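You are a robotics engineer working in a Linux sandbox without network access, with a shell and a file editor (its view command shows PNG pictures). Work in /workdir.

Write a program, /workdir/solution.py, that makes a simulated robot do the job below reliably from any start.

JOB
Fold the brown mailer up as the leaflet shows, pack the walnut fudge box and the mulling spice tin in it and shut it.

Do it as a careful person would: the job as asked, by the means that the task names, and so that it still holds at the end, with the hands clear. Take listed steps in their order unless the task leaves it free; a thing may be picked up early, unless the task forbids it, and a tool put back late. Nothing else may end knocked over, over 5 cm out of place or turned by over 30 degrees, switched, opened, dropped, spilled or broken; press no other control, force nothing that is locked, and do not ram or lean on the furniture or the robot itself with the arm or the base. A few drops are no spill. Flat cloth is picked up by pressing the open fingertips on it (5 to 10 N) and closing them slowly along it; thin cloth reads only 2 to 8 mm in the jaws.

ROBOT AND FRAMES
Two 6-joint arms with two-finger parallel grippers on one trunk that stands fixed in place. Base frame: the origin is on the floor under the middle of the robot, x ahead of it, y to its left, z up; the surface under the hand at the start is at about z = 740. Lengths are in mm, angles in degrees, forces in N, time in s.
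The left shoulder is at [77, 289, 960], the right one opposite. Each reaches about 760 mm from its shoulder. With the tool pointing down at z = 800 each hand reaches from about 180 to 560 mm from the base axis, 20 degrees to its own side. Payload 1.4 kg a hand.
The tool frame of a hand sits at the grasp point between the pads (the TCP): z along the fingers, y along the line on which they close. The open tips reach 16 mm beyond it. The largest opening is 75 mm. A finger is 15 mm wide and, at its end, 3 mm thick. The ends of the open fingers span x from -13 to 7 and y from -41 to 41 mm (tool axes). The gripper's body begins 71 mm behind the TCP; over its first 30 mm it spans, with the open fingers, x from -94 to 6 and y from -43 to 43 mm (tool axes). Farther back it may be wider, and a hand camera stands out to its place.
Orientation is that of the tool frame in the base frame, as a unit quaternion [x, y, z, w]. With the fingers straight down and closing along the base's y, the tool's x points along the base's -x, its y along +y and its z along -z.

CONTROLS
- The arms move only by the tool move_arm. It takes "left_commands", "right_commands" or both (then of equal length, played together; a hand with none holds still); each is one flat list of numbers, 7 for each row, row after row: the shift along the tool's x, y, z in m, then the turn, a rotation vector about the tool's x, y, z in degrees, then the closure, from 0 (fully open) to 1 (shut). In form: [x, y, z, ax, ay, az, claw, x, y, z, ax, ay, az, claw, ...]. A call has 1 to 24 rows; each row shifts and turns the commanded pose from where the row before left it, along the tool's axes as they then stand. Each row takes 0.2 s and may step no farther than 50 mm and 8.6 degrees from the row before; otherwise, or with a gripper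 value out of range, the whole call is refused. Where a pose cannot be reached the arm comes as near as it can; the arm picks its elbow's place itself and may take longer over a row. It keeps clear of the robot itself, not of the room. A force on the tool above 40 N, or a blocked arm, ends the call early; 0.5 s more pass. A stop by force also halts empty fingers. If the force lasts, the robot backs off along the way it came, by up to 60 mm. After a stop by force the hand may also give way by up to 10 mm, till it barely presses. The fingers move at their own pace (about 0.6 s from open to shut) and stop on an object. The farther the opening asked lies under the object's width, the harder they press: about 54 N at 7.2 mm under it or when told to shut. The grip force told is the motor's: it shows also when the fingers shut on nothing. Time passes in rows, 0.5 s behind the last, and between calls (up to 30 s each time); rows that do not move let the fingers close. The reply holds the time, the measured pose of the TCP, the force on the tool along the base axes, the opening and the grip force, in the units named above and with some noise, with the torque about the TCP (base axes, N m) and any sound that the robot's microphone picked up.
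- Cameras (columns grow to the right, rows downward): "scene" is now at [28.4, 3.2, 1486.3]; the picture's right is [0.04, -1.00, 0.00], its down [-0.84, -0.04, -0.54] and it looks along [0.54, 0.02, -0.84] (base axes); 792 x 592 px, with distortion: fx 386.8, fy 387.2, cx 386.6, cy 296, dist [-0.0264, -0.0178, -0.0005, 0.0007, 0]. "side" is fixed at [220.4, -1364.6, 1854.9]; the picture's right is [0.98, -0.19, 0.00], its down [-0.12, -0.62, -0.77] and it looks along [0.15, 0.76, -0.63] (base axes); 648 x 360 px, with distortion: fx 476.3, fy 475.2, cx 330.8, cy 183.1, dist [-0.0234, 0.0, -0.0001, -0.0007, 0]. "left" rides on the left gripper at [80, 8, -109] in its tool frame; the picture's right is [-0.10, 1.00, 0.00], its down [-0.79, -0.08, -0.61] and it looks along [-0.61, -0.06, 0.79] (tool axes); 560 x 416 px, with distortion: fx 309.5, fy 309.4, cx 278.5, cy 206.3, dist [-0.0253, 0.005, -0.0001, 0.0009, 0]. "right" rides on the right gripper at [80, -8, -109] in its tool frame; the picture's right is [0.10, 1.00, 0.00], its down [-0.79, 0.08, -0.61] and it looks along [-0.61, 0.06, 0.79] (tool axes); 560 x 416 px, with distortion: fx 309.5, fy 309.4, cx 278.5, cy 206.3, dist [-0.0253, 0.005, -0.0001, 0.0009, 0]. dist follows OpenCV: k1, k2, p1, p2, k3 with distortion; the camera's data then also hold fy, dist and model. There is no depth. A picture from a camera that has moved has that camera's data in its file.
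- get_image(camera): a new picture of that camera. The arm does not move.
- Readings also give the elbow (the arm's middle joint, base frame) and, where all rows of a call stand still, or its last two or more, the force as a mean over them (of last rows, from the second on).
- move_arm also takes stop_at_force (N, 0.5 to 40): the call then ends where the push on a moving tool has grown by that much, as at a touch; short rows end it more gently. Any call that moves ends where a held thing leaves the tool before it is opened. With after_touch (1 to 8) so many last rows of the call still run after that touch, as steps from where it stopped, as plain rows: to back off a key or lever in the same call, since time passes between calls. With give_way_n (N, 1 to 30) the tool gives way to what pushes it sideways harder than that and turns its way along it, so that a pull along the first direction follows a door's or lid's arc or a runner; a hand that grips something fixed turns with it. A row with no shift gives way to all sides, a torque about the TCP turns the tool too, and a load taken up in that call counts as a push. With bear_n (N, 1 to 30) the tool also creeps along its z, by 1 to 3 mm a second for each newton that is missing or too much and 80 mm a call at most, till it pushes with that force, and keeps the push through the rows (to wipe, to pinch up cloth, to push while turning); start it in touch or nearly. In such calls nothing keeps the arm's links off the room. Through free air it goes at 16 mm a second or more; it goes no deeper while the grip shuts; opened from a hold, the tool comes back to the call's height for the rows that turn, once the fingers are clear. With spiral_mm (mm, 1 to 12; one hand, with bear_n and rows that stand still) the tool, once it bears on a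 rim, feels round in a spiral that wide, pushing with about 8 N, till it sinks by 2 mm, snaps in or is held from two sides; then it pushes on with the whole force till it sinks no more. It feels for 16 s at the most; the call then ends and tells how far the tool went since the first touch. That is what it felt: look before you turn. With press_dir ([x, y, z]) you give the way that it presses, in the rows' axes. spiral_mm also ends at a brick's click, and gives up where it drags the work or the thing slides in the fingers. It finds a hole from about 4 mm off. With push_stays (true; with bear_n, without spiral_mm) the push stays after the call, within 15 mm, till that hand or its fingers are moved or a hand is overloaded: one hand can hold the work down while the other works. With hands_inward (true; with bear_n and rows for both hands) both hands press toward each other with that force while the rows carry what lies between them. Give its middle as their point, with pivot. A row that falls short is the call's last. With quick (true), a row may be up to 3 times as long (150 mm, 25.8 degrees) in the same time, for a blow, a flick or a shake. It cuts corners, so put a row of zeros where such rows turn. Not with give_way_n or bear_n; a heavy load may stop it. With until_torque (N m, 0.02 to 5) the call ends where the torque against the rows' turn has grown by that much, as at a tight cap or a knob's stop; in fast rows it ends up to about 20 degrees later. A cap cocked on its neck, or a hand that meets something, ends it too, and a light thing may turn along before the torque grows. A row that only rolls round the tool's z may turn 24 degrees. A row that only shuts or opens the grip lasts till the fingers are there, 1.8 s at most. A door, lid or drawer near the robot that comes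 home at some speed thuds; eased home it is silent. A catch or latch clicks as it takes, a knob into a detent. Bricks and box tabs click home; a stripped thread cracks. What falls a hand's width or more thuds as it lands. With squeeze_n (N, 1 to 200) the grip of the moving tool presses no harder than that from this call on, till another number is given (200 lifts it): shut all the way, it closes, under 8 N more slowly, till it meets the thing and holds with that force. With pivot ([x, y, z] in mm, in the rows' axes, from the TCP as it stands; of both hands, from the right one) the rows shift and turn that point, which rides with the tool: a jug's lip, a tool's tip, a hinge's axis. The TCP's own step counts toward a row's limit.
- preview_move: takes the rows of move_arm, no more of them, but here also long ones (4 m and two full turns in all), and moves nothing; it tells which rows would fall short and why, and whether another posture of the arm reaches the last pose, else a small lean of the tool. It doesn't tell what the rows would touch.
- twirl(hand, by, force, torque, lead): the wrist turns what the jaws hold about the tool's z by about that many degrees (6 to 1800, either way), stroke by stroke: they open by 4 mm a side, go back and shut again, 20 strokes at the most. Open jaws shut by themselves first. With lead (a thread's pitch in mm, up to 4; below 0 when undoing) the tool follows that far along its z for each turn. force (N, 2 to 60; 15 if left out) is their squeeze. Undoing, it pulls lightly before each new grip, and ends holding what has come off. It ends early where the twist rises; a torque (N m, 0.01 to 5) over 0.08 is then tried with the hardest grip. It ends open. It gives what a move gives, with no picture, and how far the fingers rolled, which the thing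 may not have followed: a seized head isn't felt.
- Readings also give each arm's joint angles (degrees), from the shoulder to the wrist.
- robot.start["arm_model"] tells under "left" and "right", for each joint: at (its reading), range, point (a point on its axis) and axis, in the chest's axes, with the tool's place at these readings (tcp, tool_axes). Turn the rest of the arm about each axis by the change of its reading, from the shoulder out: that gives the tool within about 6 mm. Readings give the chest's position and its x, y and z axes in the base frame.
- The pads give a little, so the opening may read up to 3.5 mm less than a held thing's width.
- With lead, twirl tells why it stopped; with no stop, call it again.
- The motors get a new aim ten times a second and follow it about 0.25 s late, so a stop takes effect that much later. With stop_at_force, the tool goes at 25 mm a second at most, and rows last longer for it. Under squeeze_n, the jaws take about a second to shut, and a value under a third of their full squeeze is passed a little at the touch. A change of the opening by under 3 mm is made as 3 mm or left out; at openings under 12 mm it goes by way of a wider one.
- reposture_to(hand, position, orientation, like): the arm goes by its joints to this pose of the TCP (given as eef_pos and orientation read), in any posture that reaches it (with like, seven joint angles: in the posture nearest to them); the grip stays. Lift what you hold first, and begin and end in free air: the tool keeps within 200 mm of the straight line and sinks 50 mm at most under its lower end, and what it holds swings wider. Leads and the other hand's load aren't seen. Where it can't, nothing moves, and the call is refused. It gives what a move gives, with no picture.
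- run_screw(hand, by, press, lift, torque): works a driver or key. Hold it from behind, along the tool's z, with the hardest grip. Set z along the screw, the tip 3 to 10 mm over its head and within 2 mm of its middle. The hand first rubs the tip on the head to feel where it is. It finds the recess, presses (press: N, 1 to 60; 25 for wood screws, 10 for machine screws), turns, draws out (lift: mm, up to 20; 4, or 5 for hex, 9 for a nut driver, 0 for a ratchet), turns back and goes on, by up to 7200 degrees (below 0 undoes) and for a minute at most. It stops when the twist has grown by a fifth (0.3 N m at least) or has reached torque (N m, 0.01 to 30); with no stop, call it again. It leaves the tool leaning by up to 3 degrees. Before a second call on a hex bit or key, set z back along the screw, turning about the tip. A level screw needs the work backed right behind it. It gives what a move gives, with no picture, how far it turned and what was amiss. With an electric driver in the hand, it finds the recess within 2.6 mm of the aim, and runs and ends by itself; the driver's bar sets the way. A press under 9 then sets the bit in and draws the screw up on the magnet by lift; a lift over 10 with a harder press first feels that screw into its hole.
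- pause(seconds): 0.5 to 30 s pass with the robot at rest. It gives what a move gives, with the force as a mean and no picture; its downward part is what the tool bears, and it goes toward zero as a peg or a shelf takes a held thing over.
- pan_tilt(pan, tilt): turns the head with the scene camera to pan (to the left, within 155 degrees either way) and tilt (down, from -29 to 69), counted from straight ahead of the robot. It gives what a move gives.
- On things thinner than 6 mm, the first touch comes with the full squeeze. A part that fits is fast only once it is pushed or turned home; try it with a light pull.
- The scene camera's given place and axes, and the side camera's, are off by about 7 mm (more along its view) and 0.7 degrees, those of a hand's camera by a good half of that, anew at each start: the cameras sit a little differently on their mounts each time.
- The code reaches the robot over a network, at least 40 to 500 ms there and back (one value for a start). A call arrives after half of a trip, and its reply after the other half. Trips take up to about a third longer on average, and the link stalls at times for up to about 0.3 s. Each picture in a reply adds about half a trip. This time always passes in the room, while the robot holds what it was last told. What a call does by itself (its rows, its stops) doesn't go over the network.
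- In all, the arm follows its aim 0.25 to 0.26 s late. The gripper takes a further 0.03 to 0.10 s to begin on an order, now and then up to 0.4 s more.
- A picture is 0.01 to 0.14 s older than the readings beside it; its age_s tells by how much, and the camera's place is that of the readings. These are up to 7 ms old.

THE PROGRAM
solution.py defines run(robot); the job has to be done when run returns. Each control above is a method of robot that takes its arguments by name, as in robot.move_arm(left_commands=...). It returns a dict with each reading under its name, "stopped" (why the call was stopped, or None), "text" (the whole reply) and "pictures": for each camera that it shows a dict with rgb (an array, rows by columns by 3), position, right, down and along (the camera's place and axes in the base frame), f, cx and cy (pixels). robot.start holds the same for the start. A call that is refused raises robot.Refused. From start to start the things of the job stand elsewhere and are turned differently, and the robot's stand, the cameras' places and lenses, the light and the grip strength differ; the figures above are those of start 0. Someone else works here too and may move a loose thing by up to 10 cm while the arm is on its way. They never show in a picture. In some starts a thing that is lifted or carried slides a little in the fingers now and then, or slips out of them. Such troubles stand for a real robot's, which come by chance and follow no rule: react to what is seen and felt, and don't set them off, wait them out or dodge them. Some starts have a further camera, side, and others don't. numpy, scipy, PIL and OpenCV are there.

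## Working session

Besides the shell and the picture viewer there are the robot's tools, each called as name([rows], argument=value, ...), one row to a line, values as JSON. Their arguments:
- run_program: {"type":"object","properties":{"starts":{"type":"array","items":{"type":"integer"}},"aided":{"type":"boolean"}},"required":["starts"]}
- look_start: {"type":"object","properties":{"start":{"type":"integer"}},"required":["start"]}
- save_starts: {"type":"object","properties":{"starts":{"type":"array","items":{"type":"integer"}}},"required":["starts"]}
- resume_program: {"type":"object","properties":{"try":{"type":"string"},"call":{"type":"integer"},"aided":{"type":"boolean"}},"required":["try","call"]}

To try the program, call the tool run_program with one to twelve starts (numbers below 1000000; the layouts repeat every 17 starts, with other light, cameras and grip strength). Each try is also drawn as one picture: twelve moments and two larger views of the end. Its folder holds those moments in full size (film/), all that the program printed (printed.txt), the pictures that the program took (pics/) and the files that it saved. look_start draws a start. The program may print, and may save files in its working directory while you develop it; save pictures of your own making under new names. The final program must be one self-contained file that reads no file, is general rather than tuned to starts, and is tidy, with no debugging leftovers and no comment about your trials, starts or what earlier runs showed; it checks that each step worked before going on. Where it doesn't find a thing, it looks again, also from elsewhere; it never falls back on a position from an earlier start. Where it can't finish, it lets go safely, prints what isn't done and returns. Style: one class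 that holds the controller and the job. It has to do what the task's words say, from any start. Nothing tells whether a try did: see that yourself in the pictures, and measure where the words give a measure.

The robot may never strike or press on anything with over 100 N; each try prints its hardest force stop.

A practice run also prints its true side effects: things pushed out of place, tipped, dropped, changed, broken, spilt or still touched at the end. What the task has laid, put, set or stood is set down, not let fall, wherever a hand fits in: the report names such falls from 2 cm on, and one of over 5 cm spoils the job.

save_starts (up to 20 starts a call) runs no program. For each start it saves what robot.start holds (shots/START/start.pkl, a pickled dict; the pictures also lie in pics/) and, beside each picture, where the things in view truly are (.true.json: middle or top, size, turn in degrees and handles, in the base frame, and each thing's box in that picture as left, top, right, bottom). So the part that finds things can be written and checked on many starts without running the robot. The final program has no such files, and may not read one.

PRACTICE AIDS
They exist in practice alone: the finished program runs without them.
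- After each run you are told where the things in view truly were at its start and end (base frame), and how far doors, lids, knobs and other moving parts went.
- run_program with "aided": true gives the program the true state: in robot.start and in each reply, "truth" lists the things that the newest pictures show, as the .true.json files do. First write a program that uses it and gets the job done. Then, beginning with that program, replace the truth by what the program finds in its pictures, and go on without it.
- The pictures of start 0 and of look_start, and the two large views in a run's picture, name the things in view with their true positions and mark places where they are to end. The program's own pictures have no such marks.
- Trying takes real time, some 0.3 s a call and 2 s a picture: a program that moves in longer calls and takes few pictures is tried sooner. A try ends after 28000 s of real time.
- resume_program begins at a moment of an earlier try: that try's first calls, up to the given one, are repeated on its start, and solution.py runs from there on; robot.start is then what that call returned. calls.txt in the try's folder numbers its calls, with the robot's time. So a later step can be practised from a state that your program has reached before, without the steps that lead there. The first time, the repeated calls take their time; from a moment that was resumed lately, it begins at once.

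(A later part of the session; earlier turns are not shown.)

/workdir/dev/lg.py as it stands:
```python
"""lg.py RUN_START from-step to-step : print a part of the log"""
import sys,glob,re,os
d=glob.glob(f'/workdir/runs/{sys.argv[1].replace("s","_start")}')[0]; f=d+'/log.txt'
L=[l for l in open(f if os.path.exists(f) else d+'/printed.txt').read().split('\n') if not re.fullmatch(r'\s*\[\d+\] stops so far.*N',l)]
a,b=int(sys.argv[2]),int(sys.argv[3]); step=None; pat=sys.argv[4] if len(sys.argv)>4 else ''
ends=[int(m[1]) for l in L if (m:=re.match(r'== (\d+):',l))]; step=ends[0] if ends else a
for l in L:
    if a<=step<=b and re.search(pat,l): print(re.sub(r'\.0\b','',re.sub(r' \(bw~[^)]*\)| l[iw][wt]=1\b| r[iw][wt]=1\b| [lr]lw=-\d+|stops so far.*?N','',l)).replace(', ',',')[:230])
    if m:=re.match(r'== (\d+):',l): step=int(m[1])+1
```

run_program(starts=[1,2,3,5,6,7,10,13], aided=true)

```text
start 1: the program ran to its end; ended at 317 s after 144 calls; force stops 0; side effects: gift box right back ear is still touched; gift box right side is still touched; gift box does not stay where it was left; picture: runs/064_start1/film.png
truly, at the start (base frame, mm): brown mailer middle [370.0, 121.0, 741.0], turned -83.0 degrees; walnut fudge box middle [399.0, 478.0, 750.0], turned -88.0 degrees; brown mailer inside top [374.0, 121.0, 743.0], turned -83.0 degrees; mulling spice tin middle [443.0, -190.0, 749.0], turned -102.0 degrees; brown mailer right front ear middle [297.0, -10.0, 741.0], turned to -0.0 degrees (shut 90.0, open 0.0); brown mailer left inner wall middle [345.0, 319.0, 741.0], turned to 0.0 degrees (shut 90.0, open 0.0); brown mailer left wall top middle [350.0, 285.0, 741.0], turned to 0.0 degrees (shut 90.0, open 0.0); brown mailer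 right wall top middle [391.0, -43.0, 741.0], turned to 0.0 degrees (shut 90.0, open 0.0); brown mailer right outer wall middle [387.0, -8.0, 741.0], turned to -0.0 degrees (shut 90.0, open 0.0); brown mailer right inner wall middle [395.0, -77.0, 741.0], turned to 0.0 degrees (shut 90.0, open 0.0); brown mailer left outer wall middle [354.0, 250.0, 741.0], turned to -0.0 degrees (shut 90.0, open 0.0); brown mailer front wall middle [281.0, 110.0, 741.0], turned to 0.0 degrees (shut 90.0, open 0.0); brown mailer left back ear middle [444.0, 252.0, 741.0], turned to 0.0 degrees (shut 90.0, open 0.0); brown mailer left front ear middle [267.0, 230.0, 741.0], turned to -0.0 degrees (shut 90.0, open 0.0); brown mailer right back ear middle [474.0, 12.0, 741.0], turned to 0.0 degrees (shut 90.0, open 0.0); brown mailer left lid wing middle [535.0, 253.0, 741.0], turned to 0.0 degrees (shut 90.0, open 0.0)
truly, at the end (base frame, mm): brown mailer middle [371.0, -316.0, 877.0], turned -175.0 degrees; walnut fudge box middle [399.0, 478.0, 750.0], turned -88.0 degrees; brown mailer inside top [372.0, -320.0, 878.0], turned -175.0 degrees; mulling spice tin middle [357.0, -377.0, 749.0], turned 180.0 degrees; brown mailer right back ear middle [272.0, -413.0, 935.0], turned to 3.2 degrees (shut 90.0, open 0.0); brown mailer right lid wing middle [283.0, -503.0, 919.0], turned to -1.0 degrees (shut 90.0, open 0.0); brown mailer right outer wall middle [260.0, -325.0, 943.0], turned to 2.2 degrees (shut 90.0, open 0.0); brown mailer right wall top middle [231.0, -327.0, 962.0], turned to 0.4 degrees (shut 90.0, open 0.0); brown mailer right inner wall middle [202.0, -330.0, 981.0], turned to 0.2 degrees (shut 90.0, open 0.0); brown mailer back wall middle [376.0, -406.0, 872.0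], turned to -5.8 degrees (shut 90.0, open 0.0); brown mailer lid middle [378.0, -494.0, 863.0], turned to 0.2 degrees (shut 90.0, open 0.0); brown mailer right front ear middle [260.0, -235.0, 940.0], turned to 0.0 degrees (shut 90.0, open 0.0); brown mailer tuck flap middle [380.0, -579.0, 854.0], turned to 0.1 degrees (shut 90.0, open 0.0); brown mailer front wall middle [364.0, -226.0, 878.0], turned to 0.3 degrees (shut 90.0, open 0.0); brown mailer left back ear middle [480.0, -396.0, 811.0], turned to -0.0 degrees (shut 90.0, open 0.0); brown mailer left lid wing middle [473.0, -487.0, 807.0], turned to 0.4 degrees (shut 90.0, open 0.0)
truly, parts that move: brown mailer right front ear turns from 90 (shut) to 0 (open) degrees: -0 at the start, -0 to -0 on the way, 0 at the end; brown mailer left inner wall turns from 90 (shut) to 0 (open) degrees: 0 at the start, 0 to 0 on the way, 0 at the end; brown mailer left wall top turns from 90 (shut) to 0 (open) degrees: 0 at the start, 0 to 0.3 on the way, 0.3 at the end; brown mailer right wall top turns from 90 (shut) to 0 (open) degrees: 0 at the start, 0 to 0.4 on the way, 0.4 at the end; brown mailer right outer wall turns from 90 (shut) to 0 (open) degrees: -0 at the start, -1.5 to 2.2 on the way, 2.2 at the end; brown mailer right inner wall turns from 90 (shut) to 0 (open) degrees: 0 at the start, 0 to 0.2 on the way, 0.2 at the end; brown mailer left outer wall turns from 90 (shut) to 0 (open) degrees: -0 at the start, -0 to 0.4 on the way, 0.3 at the end; brown mailer front wall turns from 90 (shut) to 0 (open) degrees: 0 at the start, 0 to 0.3 on the way, 0.3 at the end
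LOG  done 4 t 316.6

start 2: the program ran to its end; ended at 444 s after 180 calls; force stops 0; side effects: gift box right back ear is still touched; gift box right side is still touched; gift box right dust is still touched; picture: runs/064_start2/film.png
truly, at the start (base frame, mm): brown mailer middle [407.0, 55.0, 741.0], turned -110.0 degrees; walnut fudge box middle [489.0, 379.0, 750.0], turned -78.0 degrees; brown mailer inside top [411.0, 54.0, 743.0], turned -110.0 degrees; mulling spice tin middle [482.0, -251.0, 749.0], turned -80.0 degrees; brown mailer left front ear middle [365.0, 200.0, 741.0], turned to -0.0 degrees (shut 90.0, open 0.0); brown mailer front wall middle [322.0, 86.0, 741.0], turned to 0.0 degrees (shut 90.0, open 0.0); brown mailer left outer wall middle [452.0, 177.0, 741.0], turned to -0.0 degrees (shut 90.0, open 0.0); brown mailer left wall top middle [464.0, 210.0, 741.0], turned to 0.0 degrees (shut 90.0, open 0.0); brown mailer left inner wall middle [476.0, 242.0, 741.0], turned to 0.0 degrees (shut 90.0, open 0.0); brown mailer right front ear middle [281.0, -28.0, 741.0], turned to -0.0 degrees (shut 90.0, open 0.0); brown mailer left back ear middle [533.0, 138.0, 741.0], turned to 0.0 degrees (shut 90.0, open 0.0); brown mailer right wall top middle [350.0, -99.0, 741.0], turned to 0.0 degrees (shut 90.0, open 0.0); brown mailer right outer wall middle [362.0, -67.0, 741.0], turned to -0.0 degrees (shut 90.0, open 0.0); brown mailer right inner wall middle [338.0, -132.0, 741.0], turned to 0.0 degrees (shut 90.0, open 0.0); brown mailer back wall middle [492.0, 24.0, 741.0], turned to -0.0 degrees (shut 90.0, open 0.0); brown mailer right back ear middle [449.0, -89.0, 741.0], turned to 0.0 degrees (shut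 90.0, open 0.0)
truly, at the end (base frame, mm): brown mailer middle [351.0, -312.0, 872.0], turned -167.0 degrees; walnut fudge box middle [489.0, 379.0, 750.0], turned -78.0 degrees; brown mailer inside top [353.0, -316.0, 874.0], turned -167.0 degrees; mulling spice tin middle [359.0, -384.0, 749.0], turned 0.0 degrees; brown mailer right back ear middle [276.0, -420.0, 945.0], turned to -2.3 degrees (shut 90.0, open 0.0); brown mailer right lid wing middle [308.0, -506.0, 944.0], turned to -0.1 degrees (shut 90.0, open 0.0); brown mailer right outer wall middle [246.0, -336.0, 945.0], turned to -1.0 degrees (shut 90.0, open 0.0); brown mailer right wall top middle [218.0, -343.0, 965.0], turned to 0.9 degrees (shut 90.0, open 0.0); brown mailer right inner wall middle [190.0, -349.0, 984.0], turned to 0.7 degrees (shut 90.0, open 0.0); brown mailer back wall middle [374.0, -400.0, 877.0], turned to -1.9 degrees (shut 90.0, open 0.0); brown mailer lid middle [396.0, -486.0, 881.0], turned to 0.2 degrees (shut 90.0, open 0.0); brown mailer right front ear middle [230.0, -248.0, 935.0], turned to 0.6 degrees (shut 90.0, open 0.0); brown mailer tuck flap middle [417.0, -568.0, 885.0], turned to 0.3 degrees (shut 90.0, open 0.0); brown mailer front wall middle [327.0, -225.0, 866.0], turned to 0.3 degrees (shut 90.0, open 0.0); brown mailer left back ear middle [471.0, -376.0, 809.0], turned to -0.0 degrees (shut 90.0, open 0.0); brown mailer left lid wing middle [485.0, -466.0, 819.0], turned to 0.5 degrees (shut 90.0, open 0.0)
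truly, parts that move: brown mailer left front ear turns from 90 (shut) to 0 (open) degrees: -0 at the start, -0 to 0.6 on the way, 0.6 at the end; brown mailer front wall turns from 90 (shut) to 0 (open) degrees: 0 at the start, 0 to 0.3 on the way, 0.3 at the end; brown mailer left outer wall turns from 90 (shut) to 0 (open) degrees: -0 at the start, -0 to 0.5 on the way, 0.4 at the end; brown mailer left wall top turns from 90 (shut) to 0 (open) degrees: 0 at the start, 0 to 0.3 on the way, 0.3 at the end; brown mailer left inner wall turns from 90 (shut) to 0 (open) degrees: 0 at the start, 0 to 0 on the way, 0 at the end; brown mailer right front ear turns from 90 (shut) to 0 (open) degrees: -0 at the start, -0 to 0.6 on the way, 0.6 at the end; brown mailer left back ear turns from 90 (shut) to 0 (open) degrees: 0 at the start, 0 to 0.7 on the way, -0 at the end; brown mailer right wall top turns from 90 (shut) to 0 (open) degrees: 0 at the start, 0 to 0.9 on the way, 0.9 at the end
LOG  done 4 t 443.6

start 3: the program ran to its end; ended at 587 s after 232 calls; force stops 0; side effects: none; picture: runs/064_start3/film.png
truly, at the start (base frame, mm): brown mailer middle [419.0, -17.0, 741.0], turned -72.0 degrees; walnut fudge box middle [482.0, 275.0, 750.0], turned -78.0 degrees; brown mailer inside top [423.0, -16.0, 743.0], turned -72.0 degrees; mulling spice tin middle [489.0, -351.0, 749.0], turned -96.0 degrees; brown mailer left wall top middle [367.0, 140.0, 741.0], turned to 0.0 degrees (shut 90.0, open 0.0); brown mailer left front ear middle [296.0, 70.0, 741.0], turned to -0.0 degrees (shut 90.0, open 0.0); brown mailer left inner wall middle [357.0, 172.0, 741.0], turned to 0.0 degrees (shut 90.0, open 0.0); brown mailer left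 outer wall middle [378.0, 107.0, 741.0], turned to -0.0 degrees (shut 90.0, open 0.0); brown mailer left back ear middle [466.0, 126.0, 741.0], turned to 0.0 degrees (shut 90.0, open 0.0); brown mailer right front ear middle [372.0, -160.0, 741.0], turned to -0.0 degrees (shut 90.0, open 0.0); brown mailer front wall middle [333.0, -45.0, 741.0], turned to 0.0 degrees (shut 90.0, open 0.0); brown mailer right outer wall middle [460.0, -140.0, 741.0], turned to -0.0 degrees (shut 90.0, open 0.0); brown mailer right wall top middle [471.0, -173.0, 741.0], turned to 0.0 degrees (shut 90.0, open 0.0); brown mailer back wall middle [505.0, 11.0, 741.0], turned to -0.0 degrees (shut 90.0, open 0.0); brown mailer right inner wall middle [481.0, -206.0, 741.0], turned to 0.0 degrees (shut 90.0, open 0.0); brown mailer left lid wing middle [556.0, 144.0, 741.0], turned to 0.0 degrees (shut 90.0, open 0.0)
truly, at the end (base frame, mm): brown mailer middle [365.0, -21.0, 742.0], turned -84.0 degrees; walnut fudge box middle [345.0, 373.0, 750.0], turned 0.0 degrees; brown mailer inside top [369.0, -21.0, 743.0], turned -84.0 degrees; mulling spice tin middle [341.0, -393.0, 749.0], turned 180.0 degrees; brown mailer left inner wall middle [344.0, 177.0, 742.0], turned to -0.0 degrees (shut 90.0, open 0.0); brown mailer right inner wall middle [386.0, -219.0, 742.0], turned to -0.0 degrees (shut 90.0, open 0.0); brown mailer right wall top middle [383.0, -185.0, 742.0], turned to 0.2 degrees (shut 90.0, open 0.0); brown mailer left wall top middle [348.0, 143.0, 742.0], turned to 0.3 degrees (shut 90.0, open 0.0); brown mailer right front ear middle [289.0, -151.0, 742.0], turned to 0.1 degrees (shut 90.0, open 0.0); brown mailer right outer wall middle [379.0, -151.0, 742.0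], turned to 0.0 degrees (shut 90.0, open 0.0); brown mailer left outer wall middle [351.0, 108.0, 742.0], turned to 0.0 degrees (shut 90.0, open 0.0); brown mailer left front ear middle [264.0, 90.0, 742.0], turned to 0.0 degrees (shut 90.0, open 0.0); brown mailer left back ear middle [441.0, 109.0, 743.0], turned to -0.1 degrees (shut 90.0, open 0.0); brown mailer right back ear middle [467.0, -132.0, 743.0], turned to 0.0 degrees (shut 90.0, open 0.0)
truly, parts that move: brown mailer left wall top turns from 90 (shut) to 0 (open) degrees: 0 at the start, 0 to 0.3 on the way, 0.3 at the end; brown mailer left front ear turns from 90 (shut) to 0 (open) degrees: -0 at the start, -0 to -0 on the way, 0 at the end; brown mailer left inner wall turns from 90 (shut) to 0 (open) degrees: 0 at the start, 0 to 0 on the way, -0 at the end; brown mailer left outer wall turns from 90 (shut) to 0 (open) degrees: -0 at the start, -0 to 0.8 on the way, 0 at the end; brown mailer left back ear turns from 90 (shut) to 0 (open) degrees: 0 at the start, -0.2 to 14.4 on the way, -0.1 at the end; brown mailer right front ear turns from 90 (shut) to 0 (open) degrees: -0 at the start, -0 to 0.1 on the way, 0.1 at the end; brown mailer front wall turns from 90 (shut) to 0 (open) degrees: 0 at the start, 0 to 0 on the way, 0 at the end; brown mailer right outer wall turns from 90 (shut) to 0 (open) degrees: -0 at the start, -0 to 0.9 on the way, 0 at the end
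LOG 3:2 4:2 done 4 t 586.5

start 5: the program ran to its end; ended at 916 s after 440 calls; force stops 0; side effects: none; picture: runs/064_start5/film.png
truly, at the start (base frame, mm): brown mailer middle [413.0, -81.0, 741.0], turned -98.0 degrees; walnut fudge box middle [437.0, 274.0, 750.0], turned -103.0 degrees; brown mailer inside top [416.0, -82.0, 743.0], turned -98.0 degrees; mulling spice tin middle [479.0, -360.0, 749.0], turned -97.0 degrees; brown mailer right front ear middle [308.0, -189.0, 741.0], turned to -0.0 degrees (shut 90.0, open 0.0); brown mailer left front ear middle [341.0, 51.0, 741.0], turned to -0.0 degrees (shut 90.0, open 0.0); brown mailer right outer wall middle [395.0, -210.0, 741.0], turned to -0.0 degrees (shut 90.0, open 0.0); brown mailer right wall top middle [390.0, -245.0, 741.0], turned to 0.0 degrees (shut 90.0, open 0.0); brown mailer right inner wall middle [386.0, -279.0, 741.0], turned to 0.0 degrees (shut 90.0, open 0.0); brown mailer front wall middle [323.0, -69.0, 741.0], turned to 0.0 degrees (shut 90.0, open 0.0); brown mailer right back ear middle [485.0, -213.0, 741.0], turned to 0.0 degrees (shut 90.0, open 0.0); brown mailer left outer wall middle [430.0, 48.0, 741.0], turned to -0.0 degrees (shut 90.0, open 0.0); brown mailer left wall top middle [435.0, 82.0, 741.0], turned to 0.0 degrees (shut 90.0, open 0.0); brown mailer left inner wall middle [439.0, 116.0, 741.0], turned to 0.0 degrees (shut 90.0, open 0.0); brown mailer back wall middle [502.0, -93.0, 741.0], turned to -0.0 degrees (shut 90.0, open 0.0); brown mailer right lid wing middle [576.0, -215.0, 741.0], turned to 0.0 degrees (shut 90.0, open 0.0)
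truly, at the end (base frame, mm): brown mailer middle [391.0, -4.0, 741.0], turned -91.0 degrees; walnut fudge box middle [404.0, -2.0, 753.0], turned 89.0 degrees; brown mailer inside top [395.0, -4.0, 743.0], turned -91.0 degrees; mulling spice tin middle [403.0, -7.0, 772.0], turned -90.0 degrees; brown mailer right lid wing middle [427.0, -115.0, 859.0], turned to 2.7 degrees (shut 90.0, open 0.0); brown mailer left lid wing middle [430.0, 105.0, 859.0], turned to 5.2 degrees (shut 90.0, open 0.0); brown mailer left wall top middle [393.0, 91.0, 804.0], turned to 93.8 degrees (shut 90.0, open 0.0); brown mailer right wall top middle [389.0, -100.0, 804.0], turned to 92.9 degrees (shut 90.0, open 0.0); brown mailer left front ear middle [360.0, 91.0, 772.0], turned to 89.5 degrees (shut 90.0, open 0.0); brown mailer right front ear middle [356.0, -99.0, 772.0], turned to 89.5 degrees (shut 90.0, open 0.0); brown mailer left outer wall middle [393.0, 94.0, 773.0], turned to 89.6 degrees (shut 90.0, open 0.0); brown mailer right outer wall middle [389.0, -103.0, 773.0], turned to 89.6 degrees (shut 90.0, open 0.0); brown mailer left inner wall middle [393.0, 87.0, 773.0], turned to 85.5 degrees (shut 90.0, open 0.0); brown mailer right inner wall middle [389.0, -96.0, 773.0], turned to 86.5 degrees (shut 90.0, open 0.0); brown mailer right back ear middle [421.0, -100.0, 771.0], turned to 89.5 degrees (shut 90.0, open 0.0); brown mailer left back ear middle [425.0, 90.0, 771.0], turned to 89.5 degrees (shut 90.0, open 0.0)
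truly, parts that move: brown mailer right front ear turns from 90 (shut) to 0 (open) degrees: -0 at the start, -12.8 to 156.4 on the way, 89.5 at the end; brown mailer left front ear turns from 90 (shut) to 0 (open) degrees: -0 at the start, -13.1 to 158.2 on the way, 89.5 at the end; brown mailer right outer wall turns from 90 (shut) to 0 (open) degrees: -0 at the start, -0.5 to 90.5 on the way, 89.6 at the end; brown mailer right wall top turns from 90 (shut) to 0 (open) degrees: 0 at the start, 0 to 94 on the way, 92.9 at the end; brown mailer right inner wall turns from 90 (shut) to 0 (open) degrees: 0 at the start, 0 to 106.2 on the way, 86.5 at the end; brown mailer front wall turns from 90 (shut) to 0 (open) degrees: 0 at the start, 0 to 142.4 on the way, 89.7 at the end; brown mailer right back ear turns from 90 (shut) to 0 (open) degrees: 0 at the start, -3 to 148.3 on the way, 89.5 at the end; brown mailer left outer wall turns from 90 (shut) to 0 (open) degrees: -0 at the start, -0 to 90 on the way, 89.6 at the end
LOG 5:2 12:2 done 14 t 916.0

start 6: the program ran to its end; ended at 304 s after 152 calls; force stops 0; side effects: none; picture: runs/064_start6/film.png
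truly, at the start (base frame, mm): brown mailer middle [427.0, 8.0, 741.0], turned -85.0 degrees; walnut fudge box middle [492.0, 307.0, 750.0], turned -92.0 degrees; brown mailer inside top [431.0, 9.0, 743.0], turned -85.0 degrees; mulling spice tin middle [454.0, -302.0, 749.0], turned -99.0 degrees; brown mailer right front ear middle [348.0, -120.0, 741.0], turned to -0.0 degrees (shut 90.0, open 0.0); brown mailer front wall middle [337.0, 1.0, 741.0], turned to 0.0 degrees (shut 90.0, open 0.0); brown mailer right outer wall middle [438.0, -121.0, 741.0], turned to -0.0 degrees (shut 90.0, open 0.0); brown mailer right wall top middle [440.0, -156.0, 741.0], turned to 0.0 degrees (shut 90.0, open 0.0); brown mailer right inner wall middle [443.0, -190.0, 741.0], turned to 0.0 degrees (shut 90.0, open 0.0); brown mailer right back ear middle [526.0, -105.0, 741.0], turned to 0.0 degrees (shut 90.0, open 0.0); brown mailer left front ear middle [329.0, 122.0, 741.0], turned to -0.0 degrees (shut 90.0, open 0.0); brown mailer back wall middle [518.0, 15.0, 741.0], turned to -0.0 degrees (shut 90.0, open 0.0); brown mailer left outer wall middle [417.0, 138.0, 741.0], turned to -0.0 degrees (shut 90.0, open 0.0); brown mailer left wall top middle [414.0, 173.0, 741.0], turned to 0.0 degrees (shut 90.0, open 0.0); brown mailer right lid wing middle [616.0, -87.0, 741.0], turned to 0.0 degrees (shut 90.0, open 0.0); brown mailer left back ear middle [506.0, 136.0, 741.0], turned to 0.0 degrees (shut 90.0, open 0.0)
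truly, at the end (base frame, mm): brown mailer middle [396.0, 5.0, 742.0], turned -85.0 degrees; walnut fudge box middle [358.0, 390.0, 750.0], turned -180.0 degrees; brown mailer inside top [400.0, 5.0, 743.0], turned -85.0 degrees; mulling spice tin middle [363.0, -378.0, 749.0], turned -179.0 degrees; brown mailer left inner wall middle [379.0, 203.0, 742.0], turned to -0.0 degrees (shut 90.0, open 0.0); brown mailer right inner wall middle [413.0, -193.0, 742.0], turned to 0.0 degrees (shut 90.0, open 0.0); brown mailer left wall top middle [382.0, 169.0, 742.0], turned to 0.1 degrees (shut 90.0, open 0.0); brown mailer right wall top middle [410.0, -159.0, 742.0], turned to -0.0 degrees (shut 90.0, open 0.0); brown mailer right front ear middle [318.0, -123.0, 742.0], turned to -0.0 degrees (shut 90.0, open 0.0); brown mailer left front ear middle [297.0, 118.0, 742.0], turned to 0.0 degrees (shut 90.0, open 0.0); brown mailer left outer wall middle [385.0, 134.0, 742.0], turned to -0.0 degrees (shut 90.0, open 0.0); brown mailer right outer wall middle [407.0, -125.0, 742.0], turned to 0.0 degrees (shut 90.0, open 0.0); brown mailer left back ear middle [475.0, 133.0, 742.0], turned to 0.0 degrees (shut 90.0, open 0.0); brown mailer right back ear middle [495.0, -108.0, 742.0], turned to 0.0 degrees (shut 90.0, open 0.0); teal t-shirt middle [656.0, -579.0, 774.0], its own corners (two of the hem, then the upper outer ends) [[656.0, -648.0, 742.0], [657.0, -591.0, 741.0], [750.0, -551.0, 741.0], [575.0, -638.0, 745.0]], the middle of its top edge [662.0, -488.0, 741.0], 21% lying open
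truly, parts that move: brown mailer right front ear turns from 90 (shut) to 0 (open) degrees: -0 at the start, -0 to -0 on the way, -0 at the end; brown mailer front wall turns from 90 (shut) to 0 (open) degrees: 0 at the start, 0 to 0 on the way, 0 at the end; brown mailer right outer wall turns from 90 (shut) to 0 (open) degrees: -0 at the start, -0 to -0 on the way, 0 at the end; brown mailer right wall top turns from 90 (shut) to 0 (open) degrees: 0 at the start, 0 to 0.1 on the way, -0 at the end; brown mailer right inner wall turns from 90 (shut) to 0 (open) degrees: 0 at the start, 0 to 0 on the way, 0 at the end; brown mailer right back ear turns from 90 (shut) to 0 (open) degrees: 0 at the start, 0 to 0 on the way, 0 at the end; brown mailer left front ear turns from 90 (shut) to 0 (open) degrees: -0 at the start, -0 to -0 on the way, 0 at the end; brown mailer back wall turns from 90 (shut) to 0 (open) degrees: -0 at the start, -0 to -0 on the way, -0 at the end
LOG 2:2 done 3 t 303.3

start 7: the program ran to its end; ended at 478 s after 229 calls; force stops 0; side effects: none; picture: runs/064_start7/film.png
truly, at the start (base frame, mm): brown mailer middle [393.0, 77.0, 741.0], turned -70.0 degrees; walnut fudge box middle [396.0, 364.0, 750.0], turned -81.0 degrees; brown mailer inside top [397.0, 78.0, 743.0], turned -70.0 degrees; mulling spice tin middle [414.0, -250.0, 749.0], turned -60.0 degrees; brown mailer left wall top middle [336.0, 231.0, 741.0], turned to 0.0 degrees (shut 90.0, open 0.0); brown mailer right front ear middle [351.0, -68.0, 741.0], turned to -0.0 degrees (shut 90.0, open 0.0); brown mailer left outer wall middle [348.0, 199.0, 741.0], turned to -0.0 degrees (shut 90.0, open 0.0); brown mailer left inner wall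 middle [324.0, 264.0, 741.0], turned to 0.0 degrees (shut 90.0, open 0.0); brown mailer left front ear middle [267.0, 160.0, 741.0], turned to -0.0 degrees (shut 90.0, open 0.0); brown mailer left back ear middle [435.0, 221.0, 741.0], turned to 0.0 degrees (shut 90.0, open 0.0); brown mailer right outer wall middle [438.0, -45.0, 741.0], turned to -0.0 degrees (shut 90.0, open 0.0); brown mailer right wall top middle [450.0, -78.0, 741.0], turned to 0.0 degrees (shut 90.0, open 0.0); brown mailer front wall middle [308.0, 46.0, 741.0], turned to 0.0 degrees (shut 90.0, open 0.0); brown mailer right inner wall middle [462.0, -110.0, 741.0], turned to 0.0 degrees (shut 90.0, open 0.0); brown mailer back wall middle [478.0, 108.0, 741.0], turned to -0.0 degrees (shut 90.0, open 0.0); brown mailer left lid wing middle [524.0, 242.0, 741.0], turned to 0.0 degrees (shut 90.0, open 0.0)
truly, at the end (base frame, mm): brown mailer middle [355.0, 31.0, 742.0], turned -90.0 degrees; walnut fudge box middle [423.0, 438.0, 750.0], turned -82.0 degrees; brown mailer inside top [359.0, 31.0, 743.0], turned -90.0 degrees; mulling spice tin middle [355.0, -371.0, 749.0], turned 0.0 degrees; brown mailer left inner wall middle [354.0, 230.0, 742.0], turned to -0.1 degrees (shut 90.0, open 0.0); brown mailer left wall top middle [354.0, 196.0, 742.0], turned to 0.3 degrees (shut 90.0, open 0.0); brown mailer right inner wall middle [356.0, -168.0, 744.0], turned to 1.0 degrees (shut 90.0, open 0.0); brown mailer left outer wall middle [354.0, 161.0, 742.0], turned to 0.4 degrees (shut 90.0, open 0.0); brown mailer left front ear middle [265.0, 152.0, 742.0], turned to 0.3 degrees (shut 90.0, open 0.0); brown mailer right wall top middle [356.0, -134.0, 742.0], turned to 0.9 degrees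 (shut 90.0, open 0.0); brown mailer right front ear middle [267.0, -90.0, 742.0], turned to 0.6 degrees (shut 90.0, open 0.0); brown mailer right outer wall middle [356.0, -99.0, 742.0], turned to 0.5 degrees (shut 90.0, open 0.0); brown mailer left back ear middle [444.0, 153.0, 742.0], turned to 0.6 degrees (shut 90.0, open 0.0); teal t-shirt middle [606.0, -529.0, 774.0], its own corners (two of the hem, then the upper outer ends) [[606.0, -598.0, 742.0], [607.0, -541.0, 741.0], [700.0, -501.0, 741.0], [525.0, -588.0, 745.0]], the middle of its top edge [612.0, -438.0, 741.0], 21% lying open; brown mailer right back ear middle [445.0, -89.0, 742.0], turned to 1.2 degrees (shut 90.0, open 0.0); brown mailer left lid wing middle [535.0, 143.0, 742.0], turned to 0.9 degrees (shut 90.0, open 0.0)
truly, parts that move: brown mailer left wall top turns from 90 (shut) to 0 (open) degrees: 0 at the start, 0 to 0.7 on the way, 0.3 at the end; brown mailer right front ear turns from 90 (shut) to 0 (open) degrees: -0 at the start, -0 to 0.6 on the way, 0.6 at the end; brown mailer left outer wall turns from 90 (shut) to 0 (open) degrees: -0 at the start, -10.4 to 0.4 on the way, 0.4 at the end; brown mailer left inner wall turns from 90 (shut) to 0 (open) degrees: 0 at the start, -0.1 to 0.5 on the way, -0.1 at the end; brown mailer left front ear turns from 90 (shut) to 0 (open) degrees: -0 at the start, -0 to 0.3 on the way, 0.3 at the end; brown mailer left back ear turns from 90 (shut) to 0 (open) degrees: 0 at the start, -8.5 to 2.3 on the way, 0.6 at the end; brown mailer right outer wall turns from 90 (shut) to 0 (open) degrees: -0 at the start, -0 to 3.8 on the way, 0.5 at the end; brown mailer right wall top turns from 90 (shut) to 0 (open) degrees: 0 at the start, 0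 to 1.5 on the way, 0.9 at the end
LOG 3:2 4:2 done 4 t 477.3

start 10: the program ran to its end; ended at 576 s after 258 calls; force stops 0; side effects: none; picture: runs/064_start10/film.png
truly, at the start (base frame, mm): brown mailer middle [329.0, 90.0, 741.0], turned -58.0 degrees; walnut fudge box middle [350.0, 386.0, 750.0], turned -90.0 degrees; brown mailer inside top [332.0, 92.0, 743.0], turned -58.0 degrees; mulling spice tin middle [342.0, -267.0, 749.0], turned -98.0 degrees; brown mailer right front ear middle [317.0, -60.0, 741.0], turned to -0.0 degrees (shut 90.0, open 0.0); brown mailer right outer wall middle [397.0, -21.0, 741.0], turned to -0.0 degrees (shut 90.0, open 0.0); brown mailer right wall top middle [416.0, -50.0, 741.0], turned to 0.0 degrees (shut 90.0, open 0.0); brown mailer left back ear middle [340.0, 240.0, 741.0], turned to 0.0 degrees (shut 90.0, open 0.0); brown mailer right inner wall middle [434.0, -79.0, 741.0], turned to 0.0 degrees (shut 90.0, open 0.0); brown mailer left outer wall middle [260.0, 200.0, 741.0], turned to -0.0 degrees (shut 90.0, open 0.0); brown mailer left wall top middle [242.0, 230.0, 741.0], turned to 0.0 degrees (shut 90.0, open 0.0); brown mailer left inner wall middle [224.0, 259.0, 741.0], turned to 0.0 degrees (shut 90.0, open 0.0); brown mailer front wall middle [252.0, 42.0, 741.0], turned to 0.0 degrees (shut 90.0, open 0.0); brown mailer left lid wing middle [423.0, 278.0, 741.0], turned to 0.0 degrees (shut 90.0, open 0.0); brown mailer back wall middle [406.0, 138.0, 741.0], turned to -0.0 degrees (shut 90.0, open 0.0); brown mailer left front ear middle [189.0, 145.0, 741.0], turned to -0.0 degrees (shut 90.0, open 0.0)
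truly, at the end (base frame, mm): brown mailer middle [402.0, 5.0, 741.0], turned -90.0 degrees; walnut fudge box middle [350.0, 386.0, 750.0], turned -90.0 degrees; brown mailer inside top [406.0, 5.0, 743.0], turned -90.0 degrees; mulling spice tin middle [352.0, -372.0, 749.0], turned -180.0 degrees; brown mailer right inner wall middle [403.0, -194.0, 742.0], turned to -0.0 degrees (shut 90.0, open 0.0); brown mailer left inner wall middle [400.0, 204.0, 743.0], turned to 0.0 degrees (shut 90.0, open 0.0); teal t-shirt middle [557.0, -529.0, 774.0], its own corners (two of the hem, then the upper outer ends) [[557.0, -598.0, 742.0], [557.0, -541.0, 741.0], [651.0, -500.0, 741.0], [475.0, -588.0, 745.0]], the middle of its top edge [562.0, -438.0, 741.0], 21% lying open; brown mailer right wall top middle [403.0, -160.0, 742.0], turned to 0.6 degrees (shut 90.0, open 0.0); brown mailer right front ear middle [340.0, -116.0, 771.0], turned to -1.2 degrees (shut 90.0, open 0.0); brown mailer left wall top middle [401.0, 170.0, 742.0], turned to 1.0 degrees (shut 90.0, open 0.0); brown mailer right outer wall middle [402.0, -125.0, 742.0], turned to 0.0 degrees (shut 90.0, open 0.0); brown mailer left outer wall middle [401.0, 135.0, 742.0], turned to 0.2 degrees (shut 90.0, open 0.0); brown mailer left front ear middle [365.0, 97.0, 774.0], turned to 95.2 degrees (shut 90.0, open 0.0); brown mailer right back ear middle [475.0, -116.0, 769.0], turned to 1.2 degrees (shut 90.0, open 0.0); brown mailer right lid wing middle [521.0, -104.0, 847.0], turned to -11.6 degrees (shut 90.0, open 0.0); brown mailer left back ear middle [451.0, 103.0, 780.0], turned to 83.6 degrees (shut 90.0, open 0.0)
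truly, parts that move: brown mailer right front ear turns from 90 (shut) to 0 (open) degrees: -0 at the start, -8.9 to 5.4 on the way, -1.2 at the end; brown mailer right outer wall turns from 90 (shut) to 0 (open) degrees: -0 at the start, -0.1 to 0.1 on the way, 0 at the end; brown mailer right wall top turns from 90 (shut) to 0 (open) degrees: 0 at the start, 0 to 0.7 on the way, 0.6 at the end; brown mailer left back ear turns from 90 (shut) to 0 (open) degrees: 0 at the start, -0.1 to 150 on the way, 83.6 at the end; brown mailer right inner wall turns from 90 (shut) to 0 (open) degrees: 0 at the start, 0 to 0 on the way, -0 at the end; brown mailer left outer wall turns from 90 (shut) to 0 (open) degrees: -0 at the start, -0 to 0.4 on the way, 0.2 at the end; brown mailer left wall top turns from 90 (shut) to 0 (open) degrees: 0 at the start, 0 to 1.2 on the way, 1 at the end; brown mailer left inner wall turns from 90 (shut) to 0 (open) degrees: 0 at the start, 0 to 0 on the way, 0 at the end
LOG 4:2 6:2 done 6 t 575.5

start 13: the program ran to its end; ended at 793 s after 394 calls; force stops 2, the hardest at 48 N; side effects: none; picture: runs/064_start13/film.png
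truly, at the start (base frame, mm): brown mailer middle [303.0, -9.0, 741.0], turned -91.0 degrees; walnut fudge box middle [345.0, 327.0, 750.0], turned -78.0 degrees; brown mailer inside top [307.0, -9.0, 743.0], turned -91.0 degrees; mulling spice tin middle [355.0, -322.0, 749.0], turned -82.0 degrees; brown mailer right outer wall middle [301.0, -139.0, 741.0], turned to -0.0 degrees (shut 90.0, open 0.0); brown mailer right wall top middle [300.0, -174.0, 741.0], turned to 0.0 degrees (shut 90.0, open 0.0); brown mailer right inner wall middle [299.0, -208.0, 741.0], turned to 0.0 degrees (shut 90.0, open 0.0); brown mailer right back ear middle [390.0, -131.0, 741.0], turned to 0.0 degrees (shut 90.0, open 0.0); brown mailer right front ear middle [212.0, -129.0, 741.0], turned to -0.0 degrees (shut 90.0, open 0.0); brown mailer left outer wall middle [305.0, 121.0, 741.0], turned to -0.0 degrees (shut 90.0, open 0.0); brown mailer left wall top middle [305.0, 156.0, 741.0], turned to 0.0 degrees (shut 90.0, open 0.0); brown mailer left back ear middle [394.0, 111.0, 741.0], turned to 0.0 degrees (shut 90.0, open 0.0); brown mailer back wall middle [393.0, -10.0, 741.0], turned to -0.0 degrees (shut 90.0, open 0.0); brown mailer left inner wall middle [306.0, 190.0, 741.0], turned to 0.0 degrees (shut 90.0, open 0.0); brown mailer front wall middle [212.0, -7.0, 741.0], turned to 0.0 degrees (shut 90.0, open 0.0); brown mailer left front ear middle [216.0, 114.0, 741.0], turned to -0.0 degrees (shut 90.0, open 0.0)
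truly, at the end (base frame, mm): brown mailer middle [397.0, -5.0, 741.0], turned -87.0 degrees; walnut fudge box middle [407.0, 0.0, 753.0], turned -87.0 degrees; brown mailer inside top [401.0, -4.0, 743.0], turned -87.0 degrees; mulling spice tin middle [352.0, -389.0, 749.0], turned -2.0 degrees; teal t-shirt middle [556.0, -579.0, 774.0], its own corners (two of the hem, then the upper outer ends) [[556.0, -648.0, 742.0], [557.0, -591.0, 741.0], [650.0, -551.0, 741.0], [475.0, -638.0, 745.0]], the middle of its top edge [562.0, -488.0, 741.0], 21% lying open; brown mailer left lid wing middle [454.0, 109.0, 863.0], turned to -6.1 degrees (shut 90.0, open 0.0); brown mailer left wall top middle [392.0, 90.0, 804.0], turned to 93.0 degrees (shut 90.0, open 0.0); brown mailer right lid wing middle [467.0, -111.0, 863.0], turned to -10.6 degrees (shut 90.0, open 0.0); brown mailer right wall top middle [402.0, -100.0, 804.0], turned to 92.9 degrees (shut 90.0, open 0.0); brown mailer right front ear middle [369.0, -101.0, 772.0], turned to 89.5 degrees (shut 90.0, open 0.0); brown mailer left front ear middle [359.0, 89.0, 772.0], turned to 89.5 degrees (shut 90.0, open 0.0); brown mailer left outer wall middle [392.0, 94.0, 773.0], turned to 89.6 degrees (shut 90.0, open 0.0); brown mailer right outer wall middle [402.0, -103.0, 773.0], turned to 89.6 degrees (shut 90.0, open 0.0); brown mailer left inner wall middle [393.0, 87.0, 773.0], turned to 86.4 degrees (shut 90.0, open 0.0); brown mailer right inner wall middle [402.0, -96.0, 773.0], turned to 86.5 degrees (shut 90.0, open 0.0); brown mailer left back ear middle [425.0, 92.0, 772.0], turned to 89.5 degrees (shut 90.0, open 0.0)
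truly, parts that move: brown mailer right outer wall turns from 90 (shut) to 0 (open) degrees: -0 at the start, -1.2 to 90.4 on the way, 89.6 at the end; brown mailer right wall top turns from 90 (shut) to 0 (open) degrees: 0 at the start, 0 to 94 on the way, 92.9 at the end; brown mailer right inner wall turns from 90 (shut) to 0 (open) degrees: 0 at the start, 0 to 110.4 on the way, 86.5 at the end; brown mailer right back ear turns from 90 (shut) to 0 (open) degrees: 0 at the start, -1.1 to 152.3 on the way, 89.5 at the end; brown mailer right front ear turns from 90 (shut) to 0 (open) degrees: -0 at the start, -8.3 to 157.9 on the way, 89.5 at the end; brown mailer left outer wall turns from 90 (shut) to 0 (open) degrees: -0 at the start, -5.6 to 90.4 on the way, 89.6 at the end; brown mailer left wall top turns from 90 (shut) to 0 (open) degrees: 0 at the start, 0 to 98.7 on the way, 93 at the end; brown mailer left back ear turns from 90 (shut) to 0 (open) degrees: 0 at the start, 0 to 157.6 on the way, 89.5 at the end
LOG 3:2 5:2 6:3 done 11 t 791.5
```

```bash
cd /workdir
python3 dev/lg.py 064s1 5 5 | cut -c1-160 | head -14; echo; python3 dev/lg.py 064s3 5 5 | cut -c1-160 | head -9;  echo; python3 dev/lg.py 064s6 4 4 | cut -c1-160 | head -12
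```

```text
## raise the back wall
106 edge box[371,22,3,0] | l[127,114,0.6]/[50,115,3.6] F[2,2,5] w75 g0 r[48,-117,4.3]/[125,-118,1.6] F[2,-2,6] w75 g0
   off[ 6.6  0.7 -0.4]
108 up box[373,22,2,0] | l[106,118,23.5]/[52,117,0.5] F[-4,4,27] w56 g0 r[55,-118,1.5]/[108,-118,24.3] F[-4,-4,28] w56 g0
110 edge box[368,22,3,0] | l[131,115,0.2]/[54,116,3.3] F[2,1,5] w75 g0 r[53,-117,4.4]/[130,-117,1.7] F[3,0,4] w75 g0
   off[11.   0.6 -0.3]
112 up box[370,21,3,0] | l[112,118,23.4]/[59,118,0.1] F[-4,3,28] w56 g0 r[58,-117,2]/[112,-117,25.8] F[-3,-4,27] w57 g0
114 edge box[366,23,2,0] | l[131,117,0.6]/[53,117,4] F[-2,1,4] w75 g0 r[57,-116,4.3]/[134,-114,1.6] F[5,0,5] w74 g0
   off[12.6 -0.3  0.9]
116 up box[369,23,2,0] | l[112,118,26.9]/[58,117,3] F[-3,3,26] w57 g0 r[59,-117,0.9]/[112,-117,23.9] F[-3,-3,28] w56 g0
118 edge box[366,23,2,0] | l[131,116,0.4]/[54,116,3.2] F[4,2,5] w74 g0 r[55,-118,4.5]/[133,-116,1.3] F[0,-1,4] w75 g0
   off[12.4 -0.3  0.3]
120 up  | l[111,118,22.4]/[58,117,-0.1] F[-7,6,34] w55 g0 r[59,-118,2.2]/[114,-118,26] F[-5,-3,26] w57 g0
122 edge box[363,24,2,0] | l[138,114,2.8]/[61,115,4.9] F[3,1,5] w75 g0 r[59,-118,4.5]/[136,-117,1.8] F[3,-1,4] w75 g0

## raise the back wall
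129 edge box[368,-12,4,0] | l[124,115,1.2]/[47,115,4.1] F[4,0,3] w75 g0 r[52,-115,3.5]/[130,-116,0.7] F[4,-1,5] w75 g0
   off[7.3 0.7 1.3]
131 up box[370,-12,4,0] bw=24 lbe=14 | l[111,116,31.1]/[52,115,3.3] F[-1,1,22] w63 g7 r[61,-118,0.9]/[115,-117,24.1] F[-4,-4,27] w56 g8
132 deeper bw=4 lbe=-0 | l[111,117,15]/[57,115,3.7] F[-1,0,20] w53 g0 r[61,-118,1]/[113,-117,23.3] F[-4,-5,27] w54 g0
134 edge box[368,-13,4,2] bw=2 | l[125,118,2.4]/[48,117,4.3] F[3,2,4] w75 g0 r[61,-114,4.1]/[139,-111,2.8] F[-2,-2,4] w75 g0
   off[12.1  1.8  3.3]
136 up box[368,-12,4,0] | l[103,120,23.5]/[51,117,1.4] F[-5,3,27] w54 g0 r[76,-117,2.8]/[130,-113,27.9] F[-2,-4,25] w57 g0
138 edge box[367,-13,4,2] | l[128,123,2.8]/[51,119,4.3] F[4,2,6] w75 g0 r[71,-112,4.4]/[148,-107,3.1] F[4,0,4] w75 g0

## lay the blank square
132 true  survey 0.93 off[ 0.1 -0.3 -0.4]
135 slid box[410,6,5,0] | l[59,151,0.7] F[5,3,5] w0 g0 r[-83,-150,0] F[7,-3,6] w0 g16
138 true box[401,8,5,0] survey 0.90 off[ 0.2 -0.2 -0.7]
139 true  survey 0.90 off[ 0.2 -0.2 -0.7]
142 slid box[400,4,5,0] | l[62,151,0.8] F[1,1,1] w0 g0 r[-82,-151,0] F[4,-4,6] w0 g16
145 true box[396,5,5,0] survey 0.86 off[ 0.5 -0.  -0.8]
146 true  survey 0.86 off[ 0.4 -0.1 -0.7]
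149 slid  | l[68,153,1.1] F[5,1,5] w0 g0 r[-83,-155,-0] F[3,-6,8] w0 g16
152 true  survey 0.86 off[ 0.5 -0.1 -0.8]
GAVE UP
LOG 1:1 2:2 3:1 t 303.3
```

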